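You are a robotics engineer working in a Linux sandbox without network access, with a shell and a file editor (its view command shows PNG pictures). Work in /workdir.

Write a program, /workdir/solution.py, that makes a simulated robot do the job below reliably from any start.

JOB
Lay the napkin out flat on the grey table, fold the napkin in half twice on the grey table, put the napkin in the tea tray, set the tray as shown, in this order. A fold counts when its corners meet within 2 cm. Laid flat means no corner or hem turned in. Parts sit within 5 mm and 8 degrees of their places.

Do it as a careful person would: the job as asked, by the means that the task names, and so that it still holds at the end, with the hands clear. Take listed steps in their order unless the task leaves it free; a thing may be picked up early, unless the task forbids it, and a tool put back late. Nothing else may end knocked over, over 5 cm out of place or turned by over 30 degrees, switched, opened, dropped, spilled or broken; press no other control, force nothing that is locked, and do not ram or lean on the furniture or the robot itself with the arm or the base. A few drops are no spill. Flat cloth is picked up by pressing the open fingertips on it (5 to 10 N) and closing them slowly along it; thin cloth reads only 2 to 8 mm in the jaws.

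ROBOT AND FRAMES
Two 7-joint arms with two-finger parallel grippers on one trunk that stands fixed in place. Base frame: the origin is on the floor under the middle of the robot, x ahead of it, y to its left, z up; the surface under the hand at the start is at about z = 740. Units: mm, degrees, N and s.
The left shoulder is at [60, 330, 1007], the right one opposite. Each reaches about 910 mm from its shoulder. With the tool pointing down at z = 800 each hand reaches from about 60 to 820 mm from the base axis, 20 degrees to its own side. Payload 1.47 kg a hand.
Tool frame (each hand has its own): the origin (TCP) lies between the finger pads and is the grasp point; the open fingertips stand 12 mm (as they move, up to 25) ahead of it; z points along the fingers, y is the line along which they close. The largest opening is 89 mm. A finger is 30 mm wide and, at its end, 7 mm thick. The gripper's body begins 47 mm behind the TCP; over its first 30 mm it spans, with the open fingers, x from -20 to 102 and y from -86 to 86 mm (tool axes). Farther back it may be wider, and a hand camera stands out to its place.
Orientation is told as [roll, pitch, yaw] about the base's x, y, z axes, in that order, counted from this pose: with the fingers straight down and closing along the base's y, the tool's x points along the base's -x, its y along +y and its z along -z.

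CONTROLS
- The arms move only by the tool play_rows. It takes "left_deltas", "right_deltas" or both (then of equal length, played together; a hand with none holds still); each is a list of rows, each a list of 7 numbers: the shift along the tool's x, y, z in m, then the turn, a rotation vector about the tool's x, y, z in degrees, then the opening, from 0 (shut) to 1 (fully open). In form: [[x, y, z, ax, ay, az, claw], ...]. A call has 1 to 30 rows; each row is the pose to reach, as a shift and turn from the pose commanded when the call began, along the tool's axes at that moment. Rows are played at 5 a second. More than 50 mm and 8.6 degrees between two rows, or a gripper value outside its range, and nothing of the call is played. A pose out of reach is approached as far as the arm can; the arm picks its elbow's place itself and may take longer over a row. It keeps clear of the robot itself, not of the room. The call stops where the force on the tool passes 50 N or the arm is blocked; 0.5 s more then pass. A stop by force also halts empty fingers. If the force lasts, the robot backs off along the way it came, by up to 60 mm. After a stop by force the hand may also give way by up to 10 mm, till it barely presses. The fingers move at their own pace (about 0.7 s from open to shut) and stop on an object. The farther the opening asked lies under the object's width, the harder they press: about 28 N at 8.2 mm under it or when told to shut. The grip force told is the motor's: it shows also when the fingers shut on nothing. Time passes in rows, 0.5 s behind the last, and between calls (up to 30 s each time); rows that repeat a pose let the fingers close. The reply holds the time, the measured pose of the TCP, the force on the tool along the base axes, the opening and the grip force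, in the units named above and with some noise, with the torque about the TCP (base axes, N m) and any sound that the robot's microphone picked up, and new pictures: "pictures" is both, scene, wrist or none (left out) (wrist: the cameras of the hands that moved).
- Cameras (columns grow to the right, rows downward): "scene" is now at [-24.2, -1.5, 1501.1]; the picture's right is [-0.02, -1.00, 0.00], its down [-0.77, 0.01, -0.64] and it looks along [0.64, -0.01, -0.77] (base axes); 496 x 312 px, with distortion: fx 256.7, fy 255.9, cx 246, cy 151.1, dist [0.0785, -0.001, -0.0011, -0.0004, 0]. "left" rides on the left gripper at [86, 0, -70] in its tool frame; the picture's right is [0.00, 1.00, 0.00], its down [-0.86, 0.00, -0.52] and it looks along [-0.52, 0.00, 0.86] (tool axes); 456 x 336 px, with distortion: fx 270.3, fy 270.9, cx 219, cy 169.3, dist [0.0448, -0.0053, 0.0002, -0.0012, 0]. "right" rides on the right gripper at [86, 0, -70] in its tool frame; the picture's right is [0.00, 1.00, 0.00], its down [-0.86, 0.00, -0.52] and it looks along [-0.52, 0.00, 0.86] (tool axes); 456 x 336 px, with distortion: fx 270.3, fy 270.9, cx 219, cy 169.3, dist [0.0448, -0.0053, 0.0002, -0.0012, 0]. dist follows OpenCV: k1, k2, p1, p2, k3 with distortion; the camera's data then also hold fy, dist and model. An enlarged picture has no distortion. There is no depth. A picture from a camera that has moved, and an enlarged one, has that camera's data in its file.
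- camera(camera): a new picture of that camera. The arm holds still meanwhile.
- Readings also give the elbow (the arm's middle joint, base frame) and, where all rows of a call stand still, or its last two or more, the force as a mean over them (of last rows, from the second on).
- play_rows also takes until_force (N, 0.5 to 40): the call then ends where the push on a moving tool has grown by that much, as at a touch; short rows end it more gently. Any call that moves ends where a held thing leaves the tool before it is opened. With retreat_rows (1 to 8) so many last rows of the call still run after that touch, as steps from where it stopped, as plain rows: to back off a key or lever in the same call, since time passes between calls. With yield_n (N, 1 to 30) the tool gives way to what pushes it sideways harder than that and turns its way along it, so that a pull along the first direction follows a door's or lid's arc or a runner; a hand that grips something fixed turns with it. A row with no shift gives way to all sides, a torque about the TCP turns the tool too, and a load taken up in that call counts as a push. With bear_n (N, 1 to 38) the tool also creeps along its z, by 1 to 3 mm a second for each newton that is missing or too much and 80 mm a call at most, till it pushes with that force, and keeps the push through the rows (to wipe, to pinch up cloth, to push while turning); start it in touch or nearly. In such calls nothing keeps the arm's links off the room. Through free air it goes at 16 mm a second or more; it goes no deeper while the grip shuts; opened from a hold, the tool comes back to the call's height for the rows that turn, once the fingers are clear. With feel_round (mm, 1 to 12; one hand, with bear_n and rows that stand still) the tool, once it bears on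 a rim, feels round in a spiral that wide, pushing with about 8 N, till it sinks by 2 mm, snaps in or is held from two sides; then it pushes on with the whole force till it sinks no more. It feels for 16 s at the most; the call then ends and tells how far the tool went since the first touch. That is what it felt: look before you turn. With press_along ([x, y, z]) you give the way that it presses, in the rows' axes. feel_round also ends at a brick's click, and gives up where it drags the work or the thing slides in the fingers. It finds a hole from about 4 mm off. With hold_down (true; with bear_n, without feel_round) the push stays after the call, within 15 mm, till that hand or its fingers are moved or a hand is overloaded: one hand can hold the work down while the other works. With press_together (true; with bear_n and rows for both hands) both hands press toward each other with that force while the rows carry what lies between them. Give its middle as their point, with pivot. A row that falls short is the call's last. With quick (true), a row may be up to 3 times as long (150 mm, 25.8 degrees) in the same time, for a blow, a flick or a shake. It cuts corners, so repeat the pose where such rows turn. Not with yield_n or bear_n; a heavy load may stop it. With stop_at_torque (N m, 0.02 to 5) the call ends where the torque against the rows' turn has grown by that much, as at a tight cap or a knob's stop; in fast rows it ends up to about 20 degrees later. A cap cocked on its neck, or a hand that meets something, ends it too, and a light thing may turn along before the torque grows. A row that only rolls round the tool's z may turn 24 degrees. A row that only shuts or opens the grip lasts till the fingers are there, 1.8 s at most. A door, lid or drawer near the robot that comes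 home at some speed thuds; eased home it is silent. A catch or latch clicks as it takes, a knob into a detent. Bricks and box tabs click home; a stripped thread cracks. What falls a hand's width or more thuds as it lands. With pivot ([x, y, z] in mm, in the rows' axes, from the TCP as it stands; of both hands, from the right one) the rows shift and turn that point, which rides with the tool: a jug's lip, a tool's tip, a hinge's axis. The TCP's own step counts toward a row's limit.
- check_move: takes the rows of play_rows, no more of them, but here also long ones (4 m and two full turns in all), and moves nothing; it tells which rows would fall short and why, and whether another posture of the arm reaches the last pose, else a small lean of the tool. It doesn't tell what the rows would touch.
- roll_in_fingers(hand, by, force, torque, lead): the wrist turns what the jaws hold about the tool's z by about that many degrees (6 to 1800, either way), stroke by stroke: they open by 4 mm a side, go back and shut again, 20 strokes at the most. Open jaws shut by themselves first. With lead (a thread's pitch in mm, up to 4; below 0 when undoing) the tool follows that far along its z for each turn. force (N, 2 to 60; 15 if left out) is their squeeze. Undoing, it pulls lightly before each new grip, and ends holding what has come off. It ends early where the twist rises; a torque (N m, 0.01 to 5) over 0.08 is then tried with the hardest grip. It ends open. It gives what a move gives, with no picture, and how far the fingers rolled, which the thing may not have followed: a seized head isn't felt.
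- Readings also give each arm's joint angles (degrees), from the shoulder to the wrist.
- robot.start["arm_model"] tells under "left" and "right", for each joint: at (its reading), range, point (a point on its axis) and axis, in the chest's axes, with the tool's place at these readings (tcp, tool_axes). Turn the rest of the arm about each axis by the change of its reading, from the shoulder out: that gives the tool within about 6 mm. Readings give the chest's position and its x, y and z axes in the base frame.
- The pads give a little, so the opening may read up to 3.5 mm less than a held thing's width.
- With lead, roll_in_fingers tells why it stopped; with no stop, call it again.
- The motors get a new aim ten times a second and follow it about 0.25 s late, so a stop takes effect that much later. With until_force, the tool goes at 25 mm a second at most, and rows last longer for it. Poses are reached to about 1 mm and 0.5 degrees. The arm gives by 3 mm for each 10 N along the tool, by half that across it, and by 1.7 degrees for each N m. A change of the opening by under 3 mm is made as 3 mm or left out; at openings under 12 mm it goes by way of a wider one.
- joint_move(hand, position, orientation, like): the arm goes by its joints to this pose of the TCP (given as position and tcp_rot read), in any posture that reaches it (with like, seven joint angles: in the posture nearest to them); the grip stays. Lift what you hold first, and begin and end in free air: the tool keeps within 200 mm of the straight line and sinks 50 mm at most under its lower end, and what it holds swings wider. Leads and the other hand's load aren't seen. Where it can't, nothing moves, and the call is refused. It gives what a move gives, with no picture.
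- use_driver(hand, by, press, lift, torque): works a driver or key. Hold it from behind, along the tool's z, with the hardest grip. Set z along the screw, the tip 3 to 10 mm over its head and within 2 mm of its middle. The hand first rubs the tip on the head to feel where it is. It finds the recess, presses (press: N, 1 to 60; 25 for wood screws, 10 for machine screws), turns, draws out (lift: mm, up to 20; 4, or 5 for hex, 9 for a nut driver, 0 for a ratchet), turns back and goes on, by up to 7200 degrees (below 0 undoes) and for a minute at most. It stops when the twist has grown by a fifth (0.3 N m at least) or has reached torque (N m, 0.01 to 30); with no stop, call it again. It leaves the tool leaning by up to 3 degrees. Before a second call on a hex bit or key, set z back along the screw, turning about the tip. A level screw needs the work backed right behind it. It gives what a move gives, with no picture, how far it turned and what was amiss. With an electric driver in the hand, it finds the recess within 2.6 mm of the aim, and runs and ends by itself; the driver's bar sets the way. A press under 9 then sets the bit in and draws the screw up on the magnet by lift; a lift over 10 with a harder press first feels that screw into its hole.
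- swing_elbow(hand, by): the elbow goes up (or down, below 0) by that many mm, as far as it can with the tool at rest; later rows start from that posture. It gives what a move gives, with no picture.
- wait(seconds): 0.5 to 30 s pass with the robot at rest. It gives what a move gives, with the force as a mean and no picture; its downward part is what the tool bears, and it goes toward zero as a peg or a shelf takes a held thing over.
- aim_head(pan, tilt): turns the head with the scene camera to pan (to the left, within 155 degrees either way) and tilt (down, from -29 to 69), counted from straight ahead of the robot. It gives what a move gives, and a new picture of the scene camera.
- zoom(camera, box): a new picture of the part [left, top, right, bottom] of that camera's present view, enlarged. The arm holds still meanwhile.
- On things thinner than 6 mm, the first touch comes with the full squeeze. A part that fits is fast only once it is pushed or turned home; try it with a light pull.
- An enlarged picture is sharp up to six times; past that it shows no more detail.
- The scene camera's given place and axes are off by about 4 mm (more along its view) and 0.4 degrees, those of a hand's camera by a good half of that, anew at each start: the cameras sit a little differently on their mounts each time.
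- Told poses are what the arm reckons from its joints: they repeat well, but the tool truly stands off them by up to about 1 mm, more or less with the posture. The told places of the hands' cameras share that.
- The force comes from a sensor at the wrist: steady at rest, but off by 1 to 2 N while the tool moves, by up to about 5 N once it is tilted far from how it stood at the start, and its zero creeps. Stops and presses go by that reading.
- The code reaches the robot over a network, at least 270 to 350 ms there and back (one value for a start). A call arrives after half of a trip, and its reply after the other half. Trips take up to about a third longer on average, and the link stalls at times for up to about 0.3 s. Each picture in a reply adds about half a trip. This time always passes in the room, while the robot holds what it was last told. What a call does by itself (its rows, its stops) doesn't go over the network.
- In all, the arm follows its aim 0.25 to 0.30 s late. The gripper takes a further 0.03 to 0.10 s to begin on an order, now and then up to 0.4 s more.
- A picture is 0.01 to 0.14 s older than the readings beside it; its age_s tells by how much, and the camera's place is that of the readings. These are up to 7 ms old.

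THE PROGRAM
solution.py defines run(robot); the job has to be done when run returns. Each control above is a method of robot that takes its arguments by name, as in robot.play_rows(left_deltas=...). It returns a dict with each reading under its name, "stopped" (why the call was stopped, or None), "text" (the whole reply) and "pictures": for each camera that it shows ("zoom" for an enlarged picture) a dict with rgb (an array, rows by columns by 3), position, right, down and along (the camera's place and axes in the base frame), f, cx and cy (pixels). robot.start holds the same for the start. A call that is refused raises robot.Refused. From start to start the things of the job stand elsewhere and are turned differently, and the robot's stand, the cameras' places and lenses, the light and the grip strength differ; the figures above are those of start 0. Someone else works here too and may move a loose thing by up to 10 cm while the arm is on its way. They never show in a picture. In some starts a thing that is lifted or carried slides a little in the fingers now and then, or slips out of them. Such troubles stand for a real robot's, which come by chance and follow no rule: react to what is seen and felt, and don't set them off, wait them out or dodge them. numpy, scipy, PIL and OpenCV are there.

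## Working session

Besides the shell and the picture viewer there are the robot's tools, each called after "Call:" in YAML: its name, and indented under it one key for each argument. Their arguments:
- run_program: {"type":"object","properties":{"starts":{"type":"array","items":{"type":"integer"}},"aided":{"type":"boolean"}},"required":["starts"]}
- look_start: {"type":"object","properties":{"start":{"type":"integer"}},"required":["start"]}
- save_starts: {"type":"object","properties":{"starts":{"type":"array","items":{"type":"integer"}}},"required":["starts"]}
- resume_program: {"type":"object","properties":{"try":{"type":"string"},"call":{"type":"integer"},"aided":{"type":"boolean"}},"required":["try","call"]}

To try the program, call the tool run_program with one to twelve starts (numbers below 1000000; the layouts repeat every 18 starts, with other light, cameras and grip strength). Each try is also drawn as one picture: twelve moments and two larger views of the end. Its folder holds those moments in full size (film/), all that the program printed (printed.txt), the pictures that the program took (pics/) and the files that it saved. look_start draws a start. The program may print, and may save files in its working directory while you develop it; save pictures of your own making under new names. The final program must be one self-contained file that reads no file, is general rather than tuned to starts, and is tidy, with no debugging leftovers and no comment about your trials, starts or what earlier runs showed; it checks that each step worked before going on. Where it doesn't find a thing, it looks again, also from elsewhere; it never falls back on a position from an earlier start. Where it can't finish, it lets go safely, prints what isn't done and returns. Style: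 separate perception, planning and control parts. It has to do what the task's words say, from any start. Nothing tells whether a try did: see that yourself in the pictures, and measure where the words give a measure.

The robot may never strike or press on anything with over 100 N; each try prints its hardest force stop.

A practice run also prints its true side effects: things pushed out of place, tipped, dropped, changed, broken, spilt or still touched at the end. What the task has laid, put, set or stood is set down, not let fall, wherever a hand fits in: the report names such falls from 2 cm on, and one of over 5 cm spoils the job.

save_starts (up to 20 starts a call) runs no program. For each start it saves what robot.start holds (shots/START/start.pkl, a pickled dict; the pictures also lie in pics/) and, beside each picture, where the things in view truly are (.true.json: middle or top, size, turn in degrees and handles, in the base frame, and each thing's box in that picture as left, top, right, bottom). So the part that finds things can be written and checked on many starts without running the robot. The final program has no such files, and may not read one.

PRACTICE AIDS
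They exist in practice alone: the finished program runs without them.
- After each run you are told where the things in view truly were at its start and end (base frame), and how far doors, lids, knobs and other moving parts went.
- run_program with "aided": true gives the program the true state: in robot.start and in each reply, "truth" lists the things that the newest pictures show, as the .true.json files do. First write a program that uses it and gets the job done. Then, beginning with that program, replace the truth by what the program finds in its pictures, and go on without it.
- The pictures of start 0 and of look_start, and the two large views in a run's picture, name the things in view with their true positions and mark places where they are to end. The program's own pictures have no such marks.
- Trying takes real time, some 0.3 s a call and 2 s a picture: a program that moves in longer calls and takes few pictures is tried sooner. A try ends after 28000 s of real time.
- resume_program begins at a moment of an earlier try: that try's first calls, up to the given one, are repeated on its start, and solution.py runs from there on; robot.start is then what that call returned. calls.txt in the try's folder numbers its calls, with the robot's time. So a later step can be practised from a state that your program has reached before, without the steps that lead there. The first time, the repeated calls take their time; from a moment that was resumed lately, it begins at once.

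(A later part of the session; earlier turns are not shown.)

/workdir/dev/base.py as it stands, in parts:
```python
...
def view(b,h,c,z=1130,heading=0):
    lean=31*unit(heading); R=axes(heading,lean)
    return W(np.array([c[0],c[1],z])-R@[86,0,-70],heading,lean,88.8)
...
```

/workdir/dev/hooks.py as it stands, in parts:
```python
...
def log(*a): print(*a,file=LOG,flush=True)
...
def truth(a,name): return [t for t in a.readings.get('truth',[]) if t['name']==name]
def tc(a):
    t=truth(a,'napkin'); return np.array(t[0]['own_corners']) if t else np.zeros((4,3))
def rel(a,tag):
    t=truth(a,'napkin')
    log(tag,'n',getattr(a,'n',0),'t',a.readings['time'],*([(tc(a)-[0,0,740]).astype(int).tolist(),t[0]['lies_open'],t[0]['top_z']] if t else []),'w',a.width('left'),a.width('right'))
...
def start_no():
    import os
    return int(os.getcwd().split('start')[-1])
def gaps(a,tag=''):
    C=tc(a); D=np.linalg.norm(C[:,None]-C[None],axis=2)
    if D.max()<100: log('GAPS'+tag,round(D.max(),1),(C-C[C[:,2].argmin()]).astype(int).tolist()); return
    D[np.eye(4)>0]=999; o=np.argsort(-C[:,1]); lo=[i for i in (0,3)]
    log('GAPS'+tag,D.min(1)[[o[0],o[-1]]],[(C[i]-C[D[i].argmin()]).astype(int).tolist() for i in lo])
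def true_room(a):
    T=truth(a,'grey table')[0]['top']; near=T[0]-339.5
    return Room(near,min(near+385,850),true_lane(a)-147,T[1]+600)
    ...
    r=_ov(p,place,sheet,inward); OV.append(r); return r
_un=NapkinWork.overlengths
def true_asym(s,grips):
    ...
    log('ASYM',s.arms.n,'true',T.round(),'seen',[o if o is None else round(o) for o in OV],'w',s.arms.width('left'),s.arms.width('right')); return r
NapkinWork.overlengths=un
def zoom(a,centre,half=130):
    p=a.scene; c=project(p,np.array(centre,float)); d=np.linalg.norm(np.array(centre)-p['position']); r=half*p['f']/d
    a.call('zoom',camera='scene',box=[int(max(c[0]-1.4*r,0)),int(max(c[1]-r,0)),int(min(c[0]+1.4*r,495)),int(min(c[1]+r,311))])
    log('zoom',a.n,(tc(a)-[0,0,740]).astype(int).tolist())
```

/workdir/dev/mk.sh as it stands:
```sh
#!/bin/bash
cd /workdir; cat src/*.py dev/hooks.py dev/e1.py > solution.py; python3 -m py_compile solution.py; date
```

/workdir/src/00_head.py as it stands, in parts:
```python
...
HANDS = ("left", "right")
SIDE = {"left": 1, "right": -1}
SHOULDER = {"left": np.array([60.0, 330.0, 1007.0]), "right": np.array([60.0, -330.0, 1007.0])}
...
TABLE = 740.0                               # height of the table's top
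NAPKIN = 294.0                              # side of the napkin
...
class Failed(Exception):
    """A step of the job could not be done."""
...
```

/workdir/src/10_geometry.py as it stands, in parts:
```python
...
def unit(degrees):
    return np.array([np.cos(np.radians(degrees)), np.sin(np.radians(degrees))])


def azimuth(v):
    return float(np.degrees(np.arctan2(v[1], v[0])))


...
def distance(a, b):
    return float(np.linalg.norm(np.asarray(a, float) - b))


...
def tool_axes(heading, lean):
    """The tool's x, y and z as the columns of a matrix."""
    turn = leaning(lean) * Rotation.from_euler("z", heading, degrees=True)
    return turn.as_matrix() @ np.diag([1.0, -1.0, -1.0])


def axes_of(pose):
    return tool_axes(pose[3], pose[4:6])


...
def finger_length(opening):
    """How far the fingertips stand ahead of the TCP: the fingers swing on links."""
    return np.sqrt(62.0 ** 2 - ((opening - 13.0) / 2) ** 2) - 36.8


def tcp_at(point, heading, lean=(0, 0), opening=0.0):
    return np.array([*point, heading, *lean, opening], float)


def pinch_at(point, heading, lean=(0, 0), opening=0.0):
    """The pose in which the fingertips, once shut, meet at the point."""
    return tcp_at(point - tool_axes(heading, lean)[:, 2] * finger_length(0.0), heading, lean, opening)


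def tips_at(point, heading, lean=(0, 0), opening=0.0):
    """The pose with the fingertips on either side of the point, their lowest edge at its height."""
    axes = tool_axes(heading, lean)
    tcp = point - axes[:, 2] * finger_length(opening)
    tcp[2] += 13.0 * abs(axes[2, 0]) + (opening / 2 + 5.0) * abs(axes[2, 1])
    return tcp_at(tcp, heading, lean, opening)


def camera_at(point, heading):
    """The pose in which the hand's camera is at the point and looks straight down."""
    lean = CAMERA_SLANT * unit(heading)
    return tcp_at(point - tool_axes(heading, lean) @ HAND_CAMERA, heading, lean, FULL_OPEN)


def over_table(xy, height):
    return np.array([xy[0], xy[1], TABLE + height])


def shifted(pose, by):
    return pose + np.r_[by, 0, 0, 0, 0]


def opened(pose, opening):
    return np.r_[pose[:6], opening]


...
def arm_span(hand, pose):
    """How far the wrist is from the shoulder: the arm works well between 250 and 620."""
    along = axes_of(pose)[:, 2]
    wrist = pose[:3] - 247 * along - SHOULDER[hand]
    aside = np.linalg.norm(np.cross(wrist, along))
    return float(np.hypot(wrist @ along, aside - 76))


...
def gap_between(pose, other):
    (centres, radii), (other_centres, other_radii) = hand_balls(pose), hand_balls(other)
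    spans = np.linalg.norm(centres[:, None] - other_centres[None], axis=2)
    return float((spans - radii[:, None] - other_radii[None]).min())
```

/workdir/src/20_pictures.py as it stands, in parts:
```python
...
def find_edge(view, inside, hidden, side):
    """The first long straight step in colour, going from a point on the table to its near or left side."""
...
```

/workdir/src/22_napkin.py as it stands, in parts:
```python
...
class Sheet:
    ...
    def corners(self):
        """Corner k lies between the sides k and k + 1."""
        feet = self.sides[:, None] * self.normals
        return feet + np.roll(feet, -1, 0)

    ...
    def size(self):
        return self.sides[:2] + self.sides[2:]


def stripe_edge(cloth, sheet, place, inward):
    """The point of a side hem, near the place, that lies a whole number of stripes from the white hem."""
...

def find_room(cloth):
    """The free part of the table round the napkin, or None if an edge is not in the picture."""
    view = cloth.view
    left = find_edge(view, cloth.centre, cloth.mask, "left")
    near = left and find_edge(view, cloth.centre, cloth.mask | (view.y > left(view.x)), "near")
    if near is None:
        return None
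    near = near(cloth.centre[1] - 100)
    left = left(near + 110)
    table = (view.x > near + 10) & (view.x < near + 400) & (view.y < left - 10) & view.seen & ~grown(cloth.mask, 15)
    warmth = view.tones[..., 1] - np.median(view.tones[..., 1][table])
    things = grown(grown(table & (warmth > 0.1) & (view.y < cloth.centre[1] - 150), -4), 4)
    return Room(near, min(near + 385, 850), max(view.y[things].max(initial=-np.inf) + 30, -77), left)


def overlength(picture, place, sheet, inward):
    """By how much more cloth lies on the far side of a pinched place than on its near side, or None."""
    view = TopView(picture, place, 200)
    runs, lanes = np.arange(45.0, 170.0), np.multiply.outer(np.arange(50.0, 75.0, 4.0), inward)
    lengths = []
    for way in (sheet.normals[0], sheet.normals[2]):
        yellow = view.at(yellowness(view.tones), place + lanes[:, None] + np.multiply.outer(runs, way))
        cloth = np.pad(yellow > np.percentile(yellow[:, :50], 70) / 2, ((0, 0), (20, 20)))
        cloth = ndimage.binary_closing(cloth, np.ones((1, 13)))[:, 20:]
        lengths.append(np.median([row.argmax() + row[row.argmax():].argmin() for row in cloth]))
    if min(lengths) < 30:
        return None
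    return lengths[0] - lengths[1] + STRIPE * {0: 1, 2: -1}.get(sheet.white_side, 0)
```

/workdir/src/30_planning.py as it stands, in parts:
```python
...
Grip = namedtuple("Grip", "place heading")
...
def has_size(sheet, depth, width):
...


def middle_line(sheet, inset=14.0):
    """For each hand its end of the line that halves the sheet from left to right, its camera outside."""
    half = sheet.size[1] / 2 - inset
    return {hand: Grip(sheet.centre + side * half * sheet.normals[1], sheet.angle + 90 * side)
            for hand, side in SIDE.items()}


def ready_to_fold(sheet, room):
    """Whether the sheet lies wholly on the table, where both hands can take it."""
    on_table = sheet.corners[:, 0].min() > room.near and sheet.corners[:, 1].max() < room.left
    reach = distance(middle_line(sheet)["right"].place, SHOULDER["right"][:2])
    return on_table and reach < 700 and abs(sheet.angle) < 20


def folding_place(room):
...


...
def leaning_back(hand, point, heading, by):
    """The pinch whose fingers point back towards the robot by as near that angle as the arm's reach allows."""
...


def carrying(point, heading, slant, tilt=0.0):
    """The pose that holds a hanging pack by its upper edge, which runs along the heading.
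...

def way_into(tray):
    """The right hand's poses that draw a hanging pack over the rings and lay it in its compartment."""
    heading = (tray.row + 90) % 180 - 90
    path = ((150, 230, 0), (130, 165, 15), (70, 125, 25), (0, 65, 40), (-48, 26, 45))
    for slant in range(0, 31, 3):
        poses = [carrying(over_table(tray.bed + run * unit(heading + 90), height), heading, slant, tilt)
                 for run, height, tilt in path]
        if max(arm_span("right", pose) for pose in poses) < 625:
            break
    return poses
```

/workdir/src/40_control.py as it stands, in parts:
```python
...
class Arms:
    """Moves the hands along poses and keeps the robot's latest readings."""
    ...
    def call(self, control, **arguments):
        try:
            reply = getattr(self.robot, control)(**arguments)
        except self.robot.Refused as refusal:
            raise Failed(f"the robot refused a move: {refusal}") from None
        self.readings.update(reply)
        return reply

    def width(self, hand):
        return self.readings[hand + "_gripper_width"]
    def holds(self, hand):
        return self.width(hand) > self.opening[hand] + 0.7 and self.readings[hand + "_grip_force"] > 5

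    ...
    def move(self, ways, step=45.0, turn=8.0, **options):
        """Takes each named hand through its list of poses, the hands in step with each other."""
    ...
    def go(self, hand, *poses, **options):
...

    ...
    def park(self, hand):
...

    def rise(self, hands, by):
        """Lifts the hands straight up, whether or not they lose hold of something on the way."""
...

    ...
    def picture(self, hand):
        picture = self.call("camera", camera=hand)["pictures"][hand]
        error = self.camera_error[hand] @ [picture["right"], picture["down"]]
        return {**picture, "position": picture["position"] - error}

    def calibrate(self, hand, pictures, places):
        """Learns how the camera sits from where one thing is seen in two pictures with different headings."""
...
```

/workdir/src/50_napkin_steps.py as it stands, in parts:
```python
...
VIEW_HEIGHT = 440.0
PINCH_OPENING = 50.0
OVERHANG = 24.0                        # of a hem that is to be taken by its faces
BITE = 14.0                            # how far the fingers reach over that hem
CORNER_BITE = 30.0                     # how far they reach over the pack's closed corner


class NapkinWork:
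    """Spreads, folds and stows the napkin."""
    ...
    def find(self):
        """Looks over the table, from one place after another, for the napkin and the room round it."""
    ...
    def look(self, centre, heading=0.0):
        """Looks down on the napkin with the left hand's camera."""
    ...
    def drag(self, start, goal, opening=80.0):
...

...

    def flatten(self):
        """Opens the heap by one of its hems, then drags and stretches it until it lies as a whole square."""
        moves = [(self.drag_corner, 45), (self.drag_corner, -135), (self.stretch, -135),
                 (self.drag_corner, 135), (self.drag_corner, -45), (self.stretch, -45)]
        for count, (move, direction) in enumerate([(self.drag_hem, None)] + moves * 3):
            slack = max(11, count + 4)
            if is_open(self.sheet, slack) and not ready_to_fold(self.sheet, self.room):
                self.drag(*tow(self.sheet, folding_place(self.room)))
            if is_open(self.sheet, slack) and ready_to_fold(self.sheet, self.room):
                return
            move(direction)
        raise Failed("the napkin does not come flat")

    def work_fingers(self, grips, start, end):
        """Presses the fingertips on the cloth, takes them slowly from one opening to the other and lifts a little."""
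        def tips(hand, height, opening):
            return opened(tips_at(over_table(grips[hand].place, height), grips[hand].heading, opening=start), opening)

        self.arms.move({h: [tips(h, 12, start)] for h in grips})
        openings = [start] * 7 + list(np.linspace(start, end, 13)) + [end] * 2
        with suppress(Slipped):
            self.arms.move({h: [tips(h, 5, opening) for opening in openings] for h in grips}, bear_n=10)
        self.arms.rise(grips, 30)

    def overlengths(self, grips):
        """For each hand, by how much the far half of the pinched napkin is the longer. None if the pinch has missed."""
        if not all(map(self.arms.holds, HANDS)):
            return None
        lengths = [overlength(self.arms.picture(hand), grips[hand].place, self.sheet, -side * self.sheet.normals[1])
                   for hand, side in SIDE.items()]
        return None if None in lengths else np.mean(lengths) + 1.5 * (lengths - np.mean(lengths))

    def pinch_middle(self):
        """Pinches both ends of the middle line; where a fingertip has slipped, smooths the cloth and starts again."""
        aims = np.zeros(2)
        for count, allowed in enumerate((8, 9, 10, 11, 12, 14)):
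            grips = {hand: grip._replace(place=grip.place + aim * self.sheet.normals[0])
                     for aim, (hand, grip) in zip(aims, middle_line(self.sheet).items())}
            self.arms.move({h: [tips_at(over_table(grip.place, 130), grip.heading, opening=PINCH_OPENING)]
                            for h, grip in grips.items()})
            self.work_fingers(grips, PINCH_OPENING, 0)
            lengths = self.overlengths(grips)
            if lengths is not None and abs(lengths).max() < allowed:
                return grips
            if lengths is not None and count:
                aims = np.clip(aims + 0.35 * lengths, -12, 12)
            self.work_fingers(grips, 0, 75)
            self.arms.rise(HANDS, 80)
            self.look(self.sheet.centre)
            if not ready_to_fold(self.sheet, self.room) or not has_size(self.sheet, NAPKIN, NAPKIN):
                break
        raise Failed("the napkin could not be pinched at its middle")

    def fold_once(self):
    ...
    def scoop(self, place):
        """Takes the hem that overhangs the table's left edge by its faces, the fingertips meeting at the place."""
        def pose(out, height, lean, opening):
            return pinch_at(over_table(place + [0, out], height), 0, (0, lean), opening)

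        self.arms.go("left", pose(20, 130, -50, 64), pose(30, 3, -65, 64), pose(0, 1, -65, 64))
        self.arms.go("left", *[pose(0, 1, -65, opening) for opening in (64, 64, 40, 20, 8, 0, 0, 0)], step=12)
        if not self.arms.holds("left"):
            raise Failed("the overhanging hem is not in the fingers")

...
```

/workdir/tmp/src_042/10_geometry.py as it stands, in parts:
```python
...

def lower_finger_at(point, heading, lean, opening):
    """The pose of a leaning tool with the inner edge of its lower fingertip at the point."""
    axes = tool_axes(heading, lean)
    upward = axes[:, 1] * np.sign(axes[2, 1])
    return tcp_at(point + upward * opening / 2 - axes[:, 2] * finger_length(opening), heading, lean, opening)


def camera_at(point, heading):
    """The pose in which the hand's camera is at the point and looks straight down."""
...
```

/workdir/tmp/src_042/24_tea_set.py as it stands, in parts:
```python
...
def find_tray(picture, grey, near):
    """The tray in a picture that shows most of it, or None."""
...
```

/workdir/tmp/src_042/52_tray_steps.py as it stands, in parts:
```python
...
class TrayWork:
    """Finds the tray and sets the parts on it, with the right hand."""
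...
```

```bash
cd /workdir && cp -r src tmp/src_047 && python3 - <<'E'
def edit(p,*pairs):
    s=open(p).read()
    for a,b in pairs:
        assert s.count(a)==1,(p,a,s.count(a))
        s=s.replace(a,b)
    open(p,'w').write(s)
edit('src/10_geometry.py',('def camera_at(','''def lower_finger_at(point, heading, lean, opening):
    """The pose of a leaning tool with the inner edge of its lower fingertip at the point."""
    axes = tool_axes(heading, lean)
    upward = axes[:, 1] * np.sign(axes[2, 1])
    return tcp_at(point + upward * opening / 2 - axes[:, 2] * finger_length(opening), heading, lean, opening)


def camera_at('''))
edit('src/22_napkin.py',('def find_room(cloth):','''def centre_line(cloth, sheet):
    """Where the line along the middle of a strip meets its right hem, and that line's direction."""
    places = cloth.view.places(cloth.mask)
    runs = places @ sheet.normals[1]
    right, left = (places[abs(runs - run) < 12].mean(0) for run in (25 - sheet.sides[3], sheet.sides[1] - 40))
    along = unit(azimuth(left - right))
    return right - 25 * along, along


def find_room(cloth):'''))
edit('src/30_planning.py',('''def middle_line(sheet, inset=14.0):
    """For each hand its end of the line that halves the sheet from left to right, its camera outside."""
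    half = sheet.size[1] / 2 - inset
    return {hand: Grip(sheet.centre + side * half * sheet.normals[1], sheet.angle + 90 * side)
            for hand, side in SIDE.items()}
''','''def middle_line(cloth, sheet):
    """For each hand its end of the line that halves the sheet from left to right, its camera outside."""
    outward = {hand: side * sheet.normals[1] for hand, side in SIDE.items()}
    ends = {hand: stripe_edge(cloth, sheet, sheet.centre + (sheet.size[1] / 2 - 14) * out, -out)
            for hand, out in outward.items()}
    return {hand: Grip(ends[hand], azimuth(ends["left"] - ends["right"]) + 90 * (side - 1)) for hand, side in SIDE.items()}
'''),('''distance(middle_line(sheet)["right"].place, SHOULDER["right"][:2])
    return on_table and reach < 700''','''distance(sheet.corners[2:].mean(0), SHOULDER["right"][:2])
    return on_table and reach < 690'''),
('def way_into(tray):','''def handing_over(place, slant):
    """The left hand's pose, holding the pack by its closed corner, and the right hand's round the middle of its spine."""
    spine, inward = (np.r_[0, unit(slant + turn)] for turn in (-135, -45))
    corner = over_table(place, 220)
    return carrying(corner, 90, slant), carrying(corner + 51 * spine + 7 * inward, -90, -45 - slant)


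def way_into(tray):'''))
edit('src/40_control.py',(''' + 0.7 and self.readings[hand + "_grip_force"] > 5''',' + 0.7'),
('''                break
        return reply
''','''                break
            if "out of reach" in reply["text"] and any(distance(self.pose(h)[:3], base[h][:3]) > 10 for h in rows):
                raise Failed("a place is out of reach")
        return reply
'''))
s=open('src/50_napkin_steps.py').read()
a=s.index('    def work_fingers'); 
s=s[:a]+'''    def work_fingers(self, grips, start, end):
        """Presses the fingertips on the cloth, takes them slowly from one opening to the other and lifts a little."""
        def tips(hand, height, opening):
            return opened(tips_at(over_table(grips[hand].place, height), grips[hand].heading, opening=start), opening)

        self.arms.move({h: [tips(h, 12, start)] for h in grips})
        openings = [start] * 7 + list(np.linspace(start, end, 9)) + [end] * 3
        with suppress(Slipped):
            self.arms.move({h: [tips(h, 5, opening) for opening in openings] for h in grips}, bear_n=10)
        self.arms.rise(grips, 30)

    def unevenness(self, grips):
        """By how much the two halves of the pinched napkin differ in length, at the worse of its two sides."""
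        if not all(map(self.arms.holds, HANDS)):
            return np.inf
        lengths = np.array([overlength(self.arms.picture(hand), grips[hand].place, self.sheet, -side * self.sheet.normals[1])
                            for hand, side in SIDE.items()])
        return abs(lengths.mean() + 1.5 * (lengths - lengths.mean())).max()

    def pinch_middle(self):
        """Pinches both ends of the middle line; where a fingertip has slipped, smooths the cloth and starts again."""
        for allowed in (11, 13, 15):
            grips = middle_line(self.cloth, self.sheet)
            self.arms.move({h: [tips_at(over_table(grip.place, 130), grip.heading, opening=PINCH_OPENING)]
                            for h, grip in grips.items()})
            self.work_fingers(grips, PINCH_OPENING, 0)
            if self.unevenness(grips) < allowed:
                return grips
            self.work_fingers(grips, 0, PINCH_OPENING + 25)
            self.arms.rise(HANDS, 80)
            self.look(self.sheet.centre)
            self.flatten(20)
        raise Failed("the napkin could not be pinched at its middle")

    def fold_once(self):
        """Lifts the flat napkin by its middle line and draws it, doubled, back onto the table over the near edge."""
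        grips = self.pinch_middle()
        half = distance(grips["left"].place, grips["right"].place) / 2
        edge = np.array([self.room.near, folding_place(self.room)[1]])

        def pose(hand, centre, height, turn, back):
            point = over_table(centre + SIDE[hand] * half * unit(turn + 90), height)
            return leaning_back(hand, point, turn + 90 * SIDE[hand], back)

        path = ((-55, 150, 10), (-55, 80, 28), (10, 60, 28), (90, 35, 24), (160, 12, 18), (185, 10, 18))
        ways = {hand: [pose(hand, self.sheet.centre - [40, 0], 150, grips["left"].heading - 90, 0)]
                + [pose(hand, edge + [run, 0], height, 0, back) for run, height, back in path] for hand in HANDS}
        self.arms.move(ways, step=20, turn=4)
        release = ((0, 0, 12), (4, 0, 24), (14, 1, 28), (34, 10, 28), (40, 35, 28), (-10, 110, 40))
        self.arms.move({h: [opened(shifted(ways[h][-1], [on, 0, up]), opening) for on, up, opening in release]
                        for h in HANDS}, step=20)
        self.look(edge + [140, 0])
        if not has_size(self.sheet, NAPKIN / 2, NAPKIN):
            raise Failed("the first fold is not true")

    def measure_left_edge(self):
        edge = find_edge(self.cloth.view, self.cloth.centre, self.cloth.mask, "left")
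        if edge and abs(edge(self.room.near + 110) - self.room.left) < 12:
            self.room = self.room._replace(left=edge(self.room.near + 110))

    def scoop(self, place):
        """Brings a finger up under the cloth that overhangs the left edge and shuts on it. Tells whether it holds."""
        def pose(out, height, opening):
            return lower_finger_at(over_table(place + [0, out], height), 0, (0, -65), opening)

        above = pinch_at(over_table(place + [0, 30], 130), 0, (0, -50), 64)
        self.arms.go("left", above, pose(55, -30, 64), pose(0, -30, 64))
        self.arms.go("left", *[pose(0, 0, opening) for opening in (64, 64, 48, 32, 20, 8, 0, 0, 0, 0)], step=12)
        if self.arms.holds("left"):
            return True
        self.arms.go("left", pose(0, 0, 30), pose(40, 0, 30), above)
        return False

    def take_strip_end(self):
        """Slides the strip's left end over the table's edge and takes it. Tells its centre line and where on it."""
        length, left_end = self.sheet.size[1], self.room.left + OVERHANG
        for count in range(5):
            right_end, along = centre_line(self.cloth, self.sheet)
            self.drag(Grip(right_end + (length - 50) * along, azimuth(along)),
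                      Grip(np.array([self.room.near + 100, left_end - 50]), 90))
            right_end, along = centre_line(self.cloth, self.sheet)
            run = (self.room.left + SCOOP_GAP - right_end[1]) / along[1]
            lies_well = abs(right_end[1] + length - left_end) < 5 + count and abs(along[0]) < 0.05 + 0.02 * count
            if lies_well and self.scoop(right_end + run * along - [10, 0]):
                return right_end - [10, 0], along, run, length - run
        raise Failed("the end of the folded napkin could not be taken")

    def fold_again(self):
        """Takes the strip's left end by its faces and lays it on the other end."""
        self.measure_left_edge()
        right_end, along, start, end = self.take_strip_end()
        end += 4

        def pose(run, height, lean, opening=0.0):
            return pinch_at(over_table(right_end + run * along, height), azimuth(along) - 90, lean * along, opening)

        path = ((.02, 20, -55), (.15, 50, -30), (.35, 75, 0), (.6, 75, 20), (.85, 45, 40), (1, 20, 50))
        self.arms.go("left", *[pose(start + share * (end - start), height, lean) for share, height, lean in path], step=20)
        self.arms.go("left", pose(end, 20, 50, 20), pose(end, 20, 50, 20), pose(end - 30, 40, 50, 20),
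                     pose(end - 40, 120, 30, 40), step=15)
        self.look(right_end + [0, NAPKIN / 4])
        if not has_size(self.sheet, NAPKIN / 2, NAPKIN / 2):
            raise Failed("the second fold is not true")

    def lift_pack(self):
        """Turns the pack's closed corner over the table's edge, takes it there and lifts it."""
        corner = np.array([self.room.near + 140, self.room.left + SCOOP_GAP + CORNER_BITE])
        start = Grip(self.sheet.centre, self.sheet.angle)
        goal = Grip(corner - self.sheet.size / 2 @ [unit(45), unit(135)], 45)
        for _ in range(3):
            self.drag(start, goal)
            tip = max(self.sheet.corners, key=lambda point: point[1])
            place = np.array([tip[0], self.room.left + SCOOP_GAP])
            if abs(tip[1] - corner[1]) < 10 and self.scoop(place):
                self.arms.go("left", pinch_at(over_table(place, 25), 0, (0, -60)),
                             pinch_at(over_table(place - [20, 40], 110), 0, (0, -30)),
                             pinch_at(over_table([min(place[0] - 30, 470), place[1] - 90], 220), 0), step=30)
                return
            start = Grip(goal.place + tip - corner, self.sheet.angle % 90)
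        raise Failed("the corner of the folded napkin could not be taken")

    def hand_over(self):
        """Passes the hanging pack to the right hand, which takes it by the middle of its spine."""
        place = np.array([np.clip(self.room.near + 150, 410, 520), self.room.right + 150])
        left, right = handing_over(place, SLANT)
        self.arms.go("left", left, step=30)
        self.arms.swing("right", opened(shifted(right, [0, -120, 70]), 76))
        inward = axes_of(right)[:, 2]
        for deeper in (0, 12, 24):
            self.arms.go("right", opened(shifted(right, -60 * inward), 76),
                         *[opened(shifted(right, deeper * inward), opening) for opening in (76, 55, 35, 20, 8, 0, 0, 0, 0)], step=20)
            if self.arms.holds("right"):
                break
        else:
            raise Failed("the right hand has missed the napkin")
        back = -axes_of(left)[:, 2]
        self.arms.go("left", *[opened(shifted(left, away * back + [0, aside, 0]), 30)
                               for away, aside in ((0, 0), (0, 0), (50, 5), (80, 160))], step=25)

    def lay_in(self, tray):
        """Lays the hanging pack in the tray and slips the lower finger out from under it."""
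        way = way_into(tray)
        back = -unit(way[0][3] + 90)
        self.arms.go("right", carrying(np.r_[self.arms.pose("right")[:2], TABLE + 240], -90, 0), way[0], step=30, turn=6)
        self.arms.go("right", *way[1:], step=20)
        self.arms.go("right", *[opened(shifted(way[-1], [*away * back, up]), 22)
                                for away, up in ((0, 0), (0, 0), (28, 22), (30, 100))], step=15)
'''
s=s.replace('''PINCH_OPENING = 50.0''','PINCH_OPENING = 40.0').replace('''BITE = 14.0                            # how far the fingers reach over that hem
CORNER_BITE = 30.0                     # how far they reach over the pack's closed corner
''','''SCOOP_GAP = 7.0                        # between the table's edge and the fingertips that take it
CORNER_BITE = 30.0                     # how far they reach over the pack's closed corner
SLANT = 0
''').replace('''    def flatten(self):''','''    def flatten(self, least_slack=11):''').replace('slack = max(11, count + 4)','slack = max(least_slack, count + 4)')
open('src/50_napkin_steps.py','w').write(s)
edit('src/22_napkin.py',('''than on its near side, or None."""''','''than on its near side."""'''),('''    if min(lengths) < 30:
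        return None
''',''))
edit('dev/hooks.py',('_un=NapkinWork.overlengths','_un=NapkinWork.unevenness'),('NapkinWork.overlengths=un','NapkinWork.unevenness=un'))
E
cat > dev/e_full.py <<'E'
def look_tray(a,tray):
    a.go('right',camera_at(over_table(tray.bed-[30,0],300),0)); p=a.picture('right'); rel(a,'stowed'); gaps(a,'3'); log('off',np.array(truth(a,'napkin')[0]['centre'][:2])-tray.bed)
    pickle.dump(dict(pic=p,truth=a.readings.get('truth')),open(f'look_{a.n:03d}.pkl','wb'))
_swing=Arms.swing
def swing(a,h,p):
    if getattr(a,'watch',0) and h=='right': zoom(a,a.pose('left')[:3]-[0,0,90]); a.watch=0
    _swing(a,h,p)
Arms.swing=swing
@guarded
def run(robot):
    global SLANT
    SLANT=[0,-20][start_no()%2]
    a=Arms(robot); w=NapkinWork(a); w.find(); log('room',np.round(w.room),np.round(true_room(a)))
    w.flatten(); C=tc(a); log('FLAT',np.round(np.linalg.norm(C-np.roll(C,-1,0),axis=1)),C[:,2]-740)
    w.calibrate(); log('cal',a.camera_error['left'],w.sheet.centre-tc(a).mean(0)[:2])
    try: w.fold_once()
    finally: gaps(a,'1')
    try: w.fold_again()
    finally: gaps(a,'2')
    log('left edge',w.room.left-true_room(a).left)
    a.park('left'); t=TrayWork(a,w.room); tray=t.find_tray(); a.park('right')
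    a.scene=a.call('camera',camera='scene')['pictures']['scene']
    w.lift_pack(); a.watch=1; w.hand_over(); zoom(a,a.pose('right')[:3]-[0,0,80]); w.lay_in(tray); a.park('left')
    look_tray(a,tray)
E
cp dev/e_full.py dev/e1.py; bash dev/mk.sh; cat > tmp/t.py <<'E'
exec(open('/workdir/dev/lib.py').read())
for s in (0,-20):
  for x in (410,520):
   for y in (73,200):
    l,r=handing_over(np.array([x,y]),s); print(s,x,y,l,r,[round(gap_between(l,opened(shifted(r,d*axes_of(r)[:,2]),76))) for d in (0,12,24)],round(arm_span('left',l)),round(arm_span('right',r)))
E
python3 tmp/t.py
```

```text
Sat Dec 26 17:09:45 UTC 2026
0 410 73 [410.   73.  984.9  90.    0.    0.    0. ] [410.   24.3 936.6 -90.    0.   45.    0. ] [31, 31, 31] 423 332
0 410 200 [410.  200.  984.9  90.    0.    0.    0. ] [410.  151.3 936.6 -90.    0.   45.    0. ] [31, 31, 31] 373 405
0 520 73 [520.   73.  984.9  90.    0.    0.    0. ] [520.   24.3 936.6 -90.    0.   45.    0. ] [31, 31, 31] 504 429
0 520 200 [520.  200.  984.9  90.    0.    0.    0. ] [520.  151.3 936.6 -90.    0.   45.    0. ] [31, 31, 31] 461 489
-20 410 73 [410.   81.5 983.4  90.   -0.  -20.    0. ] [410.   19.2 954.6 -90.    0.   25.    0. ] [31, 31, 31] 368 385
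-20 410 200 [410.  208.5 983.4  90.   -0.  -20.    0. ] [410.  146.2 954.6 -90.    0.   25.    0. ] [31, 31, 31] 343 463
-20 520 73 [520.   81.5 983.4  90.   -0.  -20.    0. ] [520.   19.2 954.6 -90.    0.   25.    0. ] [31, 31, 31] 458 473
-20 520 200 [520.  208.5 983.4  90.   -0.  -20.    0. ] [520.  146.2 954.6 -90.    0.   25.    0. ] [31, 31, 31] 436 540
```

Call:
run_program:
  starts: [144,147,148,149,150,151,152,153,154,155,157,161]
  aided: true

```text
start 144: the program ran to its end; ended at 146 s after 61 calls; force stops 0; side effects: none; picture: runs/048_start144/film.png
truly, at the start (base frame, mm): napkin middle [649.0, 396.0, 759.0], its own corners [[604.0, 395.0, 742.0], [635.0, 484.0, 752.0], [712.0, 349.0, 785.0], [630.0, 299.0, 741.0]], 28% lying open; grey table top [750.0, -35.0, 740.0], turned 90.0 degrees; tea tray top [669.0, -277.0, 745.0], turned -94.0 degrees; tea tray middle [672.0, -228.0, 749.0], turned -94.0 degrees; red saucer middle [492.0, -37.0, 756.0], turned -118.0 degrees; green tea beaker middle [492.0, -218.0, 774.0], turned -90.0 degrees; red saucer middle [492.0, -146.0, 756.0], turned -90.0 degrees; green tea beaker middle [492.0, -286.0, 774.0], turned -90.0 degrees; copper tea caddy middle [492.0, -354.0, 779.0], turned -90.0 degrees; cup board middle [492.0, -210.0, 744.0], turned -90.0 degrees
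truly, at the end (base frame, mm): napkin middle [531.0, 164.0, 741.0], its own corners [[463.0, 308.0, 746.0], [467.0, 312.0, 741.0], [463.0, 17.0, 741.0], [464.0, 12.0, 742.0]], 51% lying open; grey table top [750.0, -35.0, 740.0], turned 90.0 degrees; tea tray middle [672.0, -228.0, 749.0], turned -94.0 degrees; red saucer middle [492.0, -37.0, 756.0], turned -118.0 degrees; red saucer middle [492.0, -146.0, 756.0], turned -90.0 degrees; cup board middle [492.0, -210.0, 744.0], turned -90.0 degrees; tea tray leaflet middle [937.0, 76.0, 873.0], turned -89.0 degrees
truly, parts that move: green mailer left front ear turns from 90 (shut) to 0 (open) degrees: -0 at the start, -0 to -0 on the way, -0 at the end
EXC

start 147: the program ran to its end; ended at 225 s after 88 calls; force stops 0; side effects: none; picture: runs/048_start147/film.png
truly, at the start (base frame, mm): napkin middle [423.0, 373.0, 759.0], its own corners [[384.0, 388.0, 741.0], [456.0, 447.0, 746.0], [547.0, 358.0, 755.0], [359.0, 281.0, 741.0]], 33% lying open; grey table top [600.0, -85.0, 740.0], turned 90.0 degrees; tea tray top [528.0, -315.0, 745.0], turned -90.0 degrees; tea tray middle [528.0, -265.0, 749.0], turned -90.0 degrees; red saucer middle [530.0, -32.0, 747.0], turned -64.0 degrees; green tea beaker middle [342.0, -268.0, 774.0], turned -90.0 degrees; red saucer middle [342.0, -196.0, 756.0], turned -90.0 degrees; green tea beaker middle [360.0, -370.0, 774.0], turned 72.0 degrees; copper tea caddy middle [386.0, -475.0, 770.0], turned 126.0 degrees; cup board middle [342.0, -260.0, 744.0], turned -90.0 degrees; tea tray leaflet middle [793.0, 39.0, 873.0], turned -94.0 degrees
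truly, at the end (base frame, mm): napkin middle [532.0, -321.0, 749.0], its own corners [[594.0, -241.0, 747.0], [588.0, -245.0, 748.0], [606.0, -258.0, 749.0], [593.0, -244.0, 746.0]], 26% lying open; grey table top [600.0, -85.0, 740.0], turned 90.0 degrees; tea tray top [528.0, -315.0, 745.0], turned -90.0 degrees; tea tray middle [528.0, -265.0, 749.0], turned -90.0 degrees; red saucer middle [530.0, -32.0, 747.0], turned -64.0 degrees; green tea beaker middle [342.0, -268.0, 774.0], turned -90.0 degrees; red saucer middle [342.0, -196.0, 756.0], turned -90.0 degrees; green tea beaker middle [360.0, -370.0, 774.0], turned 72.0 degrees; copper tea caddy middle [386.0, -475.0, 770.0], turned 126.0 degrees; cup board middle [342.0, -260.0, 744.0], turned -90.0 degrees

start 148: the program ran to its end; ended at 254 s after 94 calls; force stops 0; side effects: none; picture: runs/048_start148/film.png
truly, at the start (base frame, mm): napkin middle [588.0, 355.0, 759.0], its own corners [[508.0, 356.0, 741.0], [582.0, 435.0, 751.0], [721.0, 398.0, 741.0], [540.0, 274.0, 742.0]], 32% lying open; grey table top [700.0, -85.0, 740.0], turned 90.0 degrees; tea tray top [625.0, -358.0, 745.0], turned -88.0 degrees; tea tray middle [624.0, -308.0, 749.0], turned -88.0 degrees; red saucer middle [458.0, -86.0, 756.0], turned -73.0 degrees; green tea beaker middle [442.0, -268.0, 774.0], turned -90.0 degrees; red saucer middle [442.0, -196.0, 756.0], turned -90.0 degrees; green tea beaker middle [442.0, -336.0, 774.0], turned -90.0 degrees; copper tea caddy middle [442.0, -404.0, 779.0], turned -90.0 degrees; cup board middle [442.0, -260.0, 744.0], turned -90.0 degrees
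truly, at the end (base frame, mm): napkin middle [606.0, 146.0, 742.0], its own corners [[521.0, 325.0, 741.0], [777.0, 246.0, 741.0], [695.0, -34.0, 741.0], [423.0, 52.0, 741.0]], 94% lying open; grey table top [700.0, -85.0, 740.0], turned 90.0 degrees; tea tray top [625.0, -358.0, 745.0], turned -88.0 degrees; tea tray middle [624.0, -308.0, 749.0], turned -88.0 degrees; red saucer middle [458.0, -86.0, 756.0], turned -73.0 degrees; green tea beaker middle [442.0, -268.0, 774.0], turned -90.0 degrees; red saucer middle [442.0, -196.0, 756.0], turned -90.0 degrees; green tea beaker middle [442.0, -336.0, 774.0], turned -90.0 degrees; copper tea caddy middle [442.0, -404.0, 779.0], turned -90.0 degrees; cup board middle [442.0, -260.0, 744.0], turned -90.0 degrees; tea tray leaflet middle [878.0, 62.0, 873.0], turned -88.0 degrees
EXC

start 149: the program ran to its end; ended at 155 s after 64 calls; force stops 0; side effects: tt cloth is still touched; picture: runs/048_start149/film.png
truly, at the start (base frame, mm): napkin middle [630.0, 164.0, 759.0], its own corners [[588.0, 214.0, 750.0], [688.0, 228.0, 746.0], [744.0, 111.0, 741.0], [573.0, 102.0, 743.0]], 33% lying open; grey table top [750.0, -235.0, 740.0], turned 90.0 degrees; tea tray top [684.0, -475.0, 745.0], turned -91.0 degrees; tea tray middle [685.0, -425.0, 749.0], turned -91.0 degrees; red saucer middle [502.0, -143.0, 747.0], turned -31.0 degrees; green tea beaker middle [492.0, -418.0, 774.0], turned -90.0 degrees; red saucer middle [492.0, -346.0, 756.0], turned -90.0 degrees; green tea beaker middle [503.0, -503.0, 774.0], turned -147.0 degrees; copper tea caddy middle [510.0, -636.0, 770.0], turned 136.0 degrees; cup board middle [492.0, -410.0, 744.0], turned -90.0 degrees
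truly, at the end (base frame, mm): napkin middle [503.0, 170.0, 746.0], its own corners [[444.0, 102.0, 749.0], [452.0, 153.0, 778.0], [434.0, 106.0, 741.0], [435.0, 98.0, 741.0]], 24% lying open; grey table top [750.0, -235.0, 740.0], turned 90.0 degrees; tea tray top [684.0, -475.0, 745.0], turned -91.0 degrees; tea tray middle [685.0, -425.0, 749.0], turned -91.0 degrees; red saucer middle [502.0, -143.0, 747.0], turned -31.0 degrees; green tea beaker middle [492.0, -418.0, 774.0], turned -90.0 degrees; red saucer middle [492.0, -346.0, 756.0], turned -90.0 degrees; green tea beaker middle [503.0, -503.0, 774.0], turned -147.0 degrees; copper tea caddy middle [510.0, -636.0, 770.0], turned 136.0 degrees; cup board middle [492.0, -410.0, 744.0], turned -90.0 degrees
EXC

start 150: the program ran to its end; ended at 270 s after 103 calls; force stops 0; side effects: none; picture: runs/048_start150/film.png
truly, at the start (base frame, mm): napkin middle [536.0, 261.0, 757.0], its own corners [[479.0, 323.0, 750.0], [558.0, 343.0, 752.0], [664.0, 244.0, 741.0], [463.0, 182.0, 741.0]], 34% lying open; grey table top [650.0, -185.0, 740.0], turned 90.0 degrees; tea tray top [582.0, -462.0, 745.0], turned -85.0 degrees; tea tray middle [578.0, -412.0, 749.0], turned -85.0 degrees; red saucer middle [392.0, -220.0, 756.0], turned -90.0 degrees; green tea beaker middle [392.0, -368.0, 774.0], turned -90.0 degrees; red saucer middle [392.0, -296.0, 756.0], turned -90.0 degrees; green tea beaker middle [392.0, -436.0, 774.0], turned -90.0 degrees; copper tea caddy middle [395.0, -589.0, 770.0], turned 39.0 degrees; cup board middle [392.0, -360.0, 744.0], turned -90.0 degrees
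truly, at the end (base frame, mm): napkin middle [582.0, -466.0, 757.0], its own corners [[636.0, -389.0, 746.0], [636.0, -388.0, 750.0], [645.0, -425.0, 746.0], [640.0, -397.0, 746.0]], 24% lying open; grey table top [650.0, -185.0, 740.0], turned 90.0 degrees; tea tray top [582.0, -462.0, 745.0], turned -85.0 degrees; tea tray middle [578.0, -412.0, 749.0], turned -85.0 degrees; red saucer middle [392.0, -220.0, 756.0], turned -90.0 degrees; green tea beaker middle [392.0, -368.0, 774.0], turned -90.0 degrees; red saucer middle [392.0, -296.0, 756.0], turned -90.0 degrees; green tea beaker middle [392.0, -436.0, 774.0], turned -90.0 degrees; copper tea caddy middle [395.0, -589.0, 770.0], turned 39.0 degrees; cup board middle [392.0, -360.0, 744.0], turned -90.0 degrees

start 151: the program ran to its end; ended at 266 s after 111 calls; force stops 0; side effects: none; picture: runs/048_start151/film.png
truly, at the start (base frame, mm): napkin middle [511.0, 256.0, 761.0], its own corners [[458.0, 283.0, 741.0], [546.0, 337.0, 746.0], [605.0, 231.0, 767.0], [462.0, 174.0, 742.0]], 33% lying open; grey table top [650.0, -235.0, 740.0], turned 90.0 degrees; tea tray top [607.0, -469.0, 745.0], turned -90.0 degrees; tea tray middle [607.0, -419.0, 749.0], turned -90.0 degrees; red saucer middle [392.0, -270.0, 756.0], turned -90.0 degrees; green tea beaker middle [415.0, -419.0, 774.0], turned -19.0 degrees; red saucer middle [392.0, -346.0, 756.0], turned -90.0 degrees; green tea beaker middle [417.0, -639.0, 765.0], turned -41.0 degrees; copper tea caddy middle [469.0, -495.0, 771.0], turned 71.0 degrees
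truly, at the end (base frame, mm): napkin middle [606.0, -475.0, 748.0], its own corners [[672.0, -400.0, 746.0], [668.0, -401.0, 749.0], [679.0, -415.0, 746.0], [660.0, -413.0, 746.0]], 27% lying open; grey table top [650.0, -235.0, 740.0], turned 90.0 degrees; tea tray top [607.0, -469.0, 745.0], turned -90.0 degrees; tea tray middle [607.0, -419.0, 749.0], turned -90.0 degrees; red saucer middle [392.0, -270.0, 756.0], turned -90.0 degrees; green tea beaker middle [415.0, -419.0, 774.0], turned -19.0 degrees; red saucer middle [392.0, -346.0, 756.0], turned -90.0 degrees; green tea beaker middle [417.0, -639.0, 765.0], turned -41.0 degrees; copper tea caddy middle [469.0, -495.0, 771.0], turned 71.0 degrees; cup board middle [392.0, -410.0, 744.0], turned -90.0 degrees

start 152: the program ran to its end; ended at 159 s after 65 calls; force stops 0; side effects: none; picture: runs/048_start152/film.png
truly, at the start (base frame, mm): napkin middle [606.0, 389.0, 758.0], its own corners [[557.0, 414.0, 741.0], [623.0, 482.0, 755.0], [736.0, 383.0, 741.0], [553.0, 331.0, 741.0]], 33% lying open; grey table top [800.0, -85.0, 740.0], turned 90.0 degrees; tea tray top [740.0, -330.0, 745.0], turned -95.0 degrees; tea tray middle [744.0, -280.0, 749.0], turned -95.0 degrees; red saucer middle [606.0, -27.0, 747.0], turned 66.0 degrees; green tea beaker middle [542.0, -281.0, 774.0], turned -89.0 degrees; red saucer middle [542.0, -209.0, 756.0], turned -89.0 degrees; green tea beaker middle [543.0, -349.0, 774.0], turned -89.0 degrees; copper tea caddy middle [557.0, -503.0, 762.0], turned -177.0 degrees; cup board middle [542.0, -273.0, 744.0], turned -89.0 degrees
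truly, at the end (base frame, mm): napkin middle [587.0, 176.0, 741.0], its own corners [[517.0, 321.0, 744.0], [519.0, 325.0, 741.0], [518.0, 30.0, 741.0], [522.0, 30.0, 751.0]], 52% lying open; tea tray middle [744.0, -280.0, 749.0], turned -95.0 degrees; red saucer middle [606.0, -27.0, 747.0], turned 66.0 degrees; red saucer middle [542.0, -209.0, 756.0], turned -89.0 degrees; copper tea caddy middle [557.0, -503.0, 762.0], turned -177.0 degrees; tea tray leaflet middle [1014.0, -26.0, 873.0], turned -90.0 degrees; cup board middle [542.0, -273.0, 744.0], turned -89.0 degrees
truly, parts that move: green mailer left front ear turns from 90 (shut) to 0 (open) degrees: -0 at the start, -0 to -0 on the way, -0 at the end
EXC

start 153: the program ran to its end; ended at 267 s after 111 calls; force stops 0; side effects: none; picture: runs/048_start153/film.png
truly, at the start (base frame, mm): napkin middle [492.0, 276.0, 756.0], its own corners [[419.0, 277.0, 741.0], [499.0, 358.0, 748.0], [640.0, 265.0, 741.0], [499.0, 182.0, 743.0]], 33% lying open; grey table top [600.0, -185.0, 740.0], turned 90.0 degrees; tea tray top [535.0, -421.0, 745.0], turned -93.0 degrees; tea tray middle [538.0, -371.0, 749.0], turned -93.0 degrees; red saucer middle [341.0, -187.0, 756.0], turned -21.0 degrees; green tea beaker middle [342.0, -368.0, 774.0], turned -90.0 degrees; red saucer middle [342.0, -296.0, 756.0], turned -90.0 degrees; green tea beaker middle [342.0, -436.0, 774.0], turned -90.0 degrees; copper tea caddy middle [391.0, -586.0, 770.0], turned 116.0 degrees; cup board middle [342.0, -360.0, 744.0], turned -90.0 degrees; tea tray leaflet middle [795.0, -124.0, 873.0], turned -89.0 degrees
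truly, at the end (base frame, mm): napkin middle [534.0, -422.0, 749.0], its own corners [[600.0, -347.0, 746.0], [600.0, -351.0, 749.0], [606.0, -363.0, 746.0], [596.0, -346.0, 746.0]], 27% lying open; grey table top [600.0, -185.0, 740.0], turned 90.0 degrees; tea tray top [535.0, -421.0, 745.0], turned -93.0 degrees; tea tray middle [538.0, -371.0, 749.0], turned -93.0 degrees; red saucer middle [341.0, -187.0, 756.0], turned -21.0 degrees; green tea beaker middle [342.0, -368.0, 774.0], turned -90.0 degrees; red saucer middle [342.0, -296.0, 756.0], turned -90.0 degrees; green tea beaker middle [342.0, -436.0, 774.0], turned -90.0 degrees; copper tea caddy middle [391.0, -586.0, 770.0], turned 116.0 degrees; cup board middle [342.0, -360.0, 744.0], turned -90.0 degrees; tea tray leaflet middle [795.0, -124.0, 873.0], turned -89.0 degrees

start 154: the program ran to its end; ended at 482 s after 200 calls; force stops 0; side effects: none; picture: runs/048_start154/film.png
truly, at the start (base frame, mm): napkin middle [531.0, 195.0, 758.0], its own corners [[509.0, 224.0, 741.0], [587.0, 261.0, 759.0], [638.0, 106.0, 741.0], [457.0, 156.0, 742.0]], 34% lying open; grey table top [650.0, -235.0, 740.0], turned 90.0 degrees; tea tray top [604.0, -490.0, 745.0], turned -90.0 degrees; tea tray middle [605.0, -440.0, 749.0], turned -90.0 degrees; red saucer middle [407.0, -214.0, 752.0], turned 100.0 degrees; green tea beaker middle [392.0, -418.0, 774.0], turned -90.0 degrees; red saucer middle [392.0, -346.0, 756.0], turned -90.0 degrees; green tea beaker middle [415.0, -486.0, 774.0], turned -94.0 degrees; copper tea caddy middle [430.0, -632.0, 770.0], turned -152.0 degrees; cup board middle [392.0, -410.0, 744.0], turned -90.0 degrees
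truly, at the end (base frame, mm): napkin middle [606.0, -495.0, 749.0], its own corners [[673.0, -425.0, 760.0], [673.0, -426.0, 761.0], [682.0, -450.0, 747.0], [656.0, -451.0, 747.0]], 26% lying open; grey table top [650.0, -235.0, 740.0], turned 90.0 degrees; tea tray top [604.0, -490.0, 745.0], turned -90.0 degrees; tea tray middle [605.0, -440.0, 749.0], turned -90.0 degrees; red saucer middle [407.0, -214.0, 752.0], turned 100.0 degrees; green tea beaker middle [392.0, -418.0, 774.0], turned -90.0 degrees; red saucer middle [392.0, -346.0, 756.0], turned -90.0 degrees; green tea beaker middle [415.0, -486.0, 774.0], turned -94.0 degrees; copper tea caddy middle [430.0, -632.0, 770.0], turned -152.0 degrees; cup board middle [392.0, -410.0, 744.0], turned -90.0 degrees

start 155: the program ran to its end; ended at 271 s after 109 calls; force stops 0; side effects: none; picture: runs/048_start155/film.png
truly, at the start (base frame, mm): napkin middle [587.0, 320.0, 757.0], its own corners [[526.0, 352.0, 740.0], [611.0, 405.0, 748.0], [722.0, 299.0, 741.0], [541.0, 239.0, 743.0]], 35% lying open; grey table top [700.0, -135.0, 740.0], turned 90.0 degrees; tea tray top [645.0, -408.0, 745.0], turned -95.0 degrees; tea tray middle [649.0, -358.0, 749.0], turned -95.0 degrees; red saucer middle [524.0, -80.0, 747.0], turned 177.0 degrees; green tea beaker middle [442.0, -318.0, 774.0], turned -90.0 degrees; red saucer middle [442.0, -246.0, 756.0], turned -90.0 degrees; green tea beaker middle [442.0, -386.0, 774.0], turned -90.0 degrees; copper tea caddy middle [442.0, -454.0, 779.0], turned -90.0 degrees; cup board middle [442.0, -310.0, 744.0], turned -90.0 degrees
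truly, at the end (base frame, mm): napkin middle [644.0, -414.0, 748.0], its own corners [[714.0, -342.0, 746.0], [708.0, -343.0, 750.0], [717.0, -358.0, 746.0], [698.0, -355.0, 746.0]], 26% lying open; grey table top [700.0, -135.0, 740.0], turned 90.0 degrees; tea tray top [645.0, -408.0, 745.0], turned -95.0 degrees; tea tray middle [649.0, -358.0, 749.0], turned -95.0 degrees; red saucer middle [524.0, -80.0, 747.0], turned 177.0 degrees; green tea beaker middle [442.0, -318.0, 774.0], turned -90.0 degrees; red saucer middle [442.0, -246.0, 756.0], turned -90.0 degrees; green tea beaker middle [442.0, -386.0, 774.0], turned -90.0 degrees; copper tea caddy middle [442.0, -454.0, 779.0], turned -90.0 degrees; cup board middle [442.0, -310.0, 744.0], turned -90.0 degrees

start 157: the program ran to its end; ended at 151 s after 59 calls; force stops 0; side effects: none; picture: runs/048_start157/film.png
truly, at the start (base frame, mm): napkin middle [653.0, 408.0, 758.0], its own corners [[547.0, 418.0, 741.0], [652.0, 494.0, 745.0], [792.0, 414.0, 741.0], [610.0, 330.0, 741.0]], 35% lying open; grey table top [750.0, -35.0, 740.0], turned 90.0 degrees; tea tray top [678.0, -306.0, 745.0], turned -97.0 degrees; tea tray middle [684.0, -257.0, 749.0], turned -97.0 degrees; red saucer middle [492.0, -70.0, 756.0], turned -90.0 degrees; green tea beaker middle [492.0, -218.0, 774.0], turned -90.0 degrees; red saucer middle [492.0, -146.0, 756.0], turned -90.0 degrees; green tea beaker middle [498.0, -433.0, 765.0], turned -7.0 degrees; copper tea caddy middle [501.0, -327.0, 779.0], turned 18.0 degrees; cup board middle [492.0, -210.0, 744.0], turned -90.0 degrees
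truly, at the end (base frame, mm): napkin middle [531.0, 138.0, 741.0], its own corners [[462.0, 281.0, 744.0], [464.0, 287.0, 741.0], [463.0, -7.0, 741.0], [465.0, -14.0, 741.0]], 52% lying open; grey table top [750.0, -35.0, 740.0], turned 90.0 degrees; tea tray top [678.0, -306.0, 745.0], turned -97.0 degrees; tea tray middle [684.0, -257.0, 749.0], turned -97.0 degrees; red saucer middle [492.0, -70.0, 756.0], turned -90.0 degrees; green tea beaker middle [492.0, -218.0, 774.0], turned -90.0 degrees; red saucer middle [492.0, -146.0, 756.0], turned -90.0 degrees; green tea beaker middle [498.0, -433.0, 765.0], turned -7.0 degrees; cup board middle [492.0, -210.0, 744.0], turned -90.0 degrees; tea tray leaflet middle [968.0, 109.0, 873.0], turned -93.0 degrees
truly, parts that move: green mailer left front ear turns from 90 (shut) to 0 (open) degrees: -0 at the start, -0 to -0 on the way, -0 at the end; green mailer front wall turns from 90 (shut) to 0 (open) degrees: -0 at the start, -0 to -0 on the way, -0 at the end
EXC

start 161: the program ran to its end; ended at 463 s after 182 calls; force stops 0; side effects: none; picture: runs/048_start161/film.png
truly, at the start (base frame, mm): napkin middle [499.0, 337.0, 754.0], its own corners [[441.0, 355.0, 741.0], [552.0, 410.0, 742.0], [627.0, 275.0, 741.0], [452.0, 267.0, 749.0]], 38% lying open; grey table top [600.0, -135.0, 740.0], turned 90.0 degrees; tea tray top [562.0, -386.0, 745.0], turned -89.0 degrees; tea tray middle [562.0, -336.0, 749.0], turned -89.0 degrees; red saucer middle [348.0, -123.0, 753.0], turned -103.0 degrees; green tea beaker middle [342.0, -318.0, 774.0], turned -90.0 degrees; red saucer middle [342.0, -246.0, 756.0], turned -90.0 degrees; green tea beaker middle [342.0, -386.0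, 774.0], turned -90.0 degrees; copper tea caddy middle [367.0, -539.0, 762.0], turned 5.0 degrees; cup board middle [342.0, -310.0, 744.0], turned -90.0 degrees
truly, at the end (base frame, mm): napkin middle [558.0, -393.0, 749.0], its own corners [[617.0, -315.0, 766.0], [618.0, -318.0, 767.0], [619.0, -323.0, 753.0], [608.0, -337.0, 747.0]], 26% lying open; grey table top [600.0, -135.0, 740.0], turned 90.0 degrees; tea tray top [562.0, -386.0, 745.0], turned -89.0 degrees; tea tray middle [562.0, -336.0, 749.0], turned -89.0 degrees; red saucer middle [348.0, -123.0, 753.0], turned -103.0 degrees; green tea beaker middle [342.0, -318.0, 774.0], turned -90.0 degrees; red saucer middle [342.0, -246.0, 756.0], turned -90.0 degrees; green tea beaker middle [342.0, -386.0, 774.0], turned -90.0 degrees; copper tea caddy middle [367.0, -539.0, 762.0], turned 5.0 degrees; cup board middle [342.0, -310.0, 744.0], turned -90.0 degrees
```

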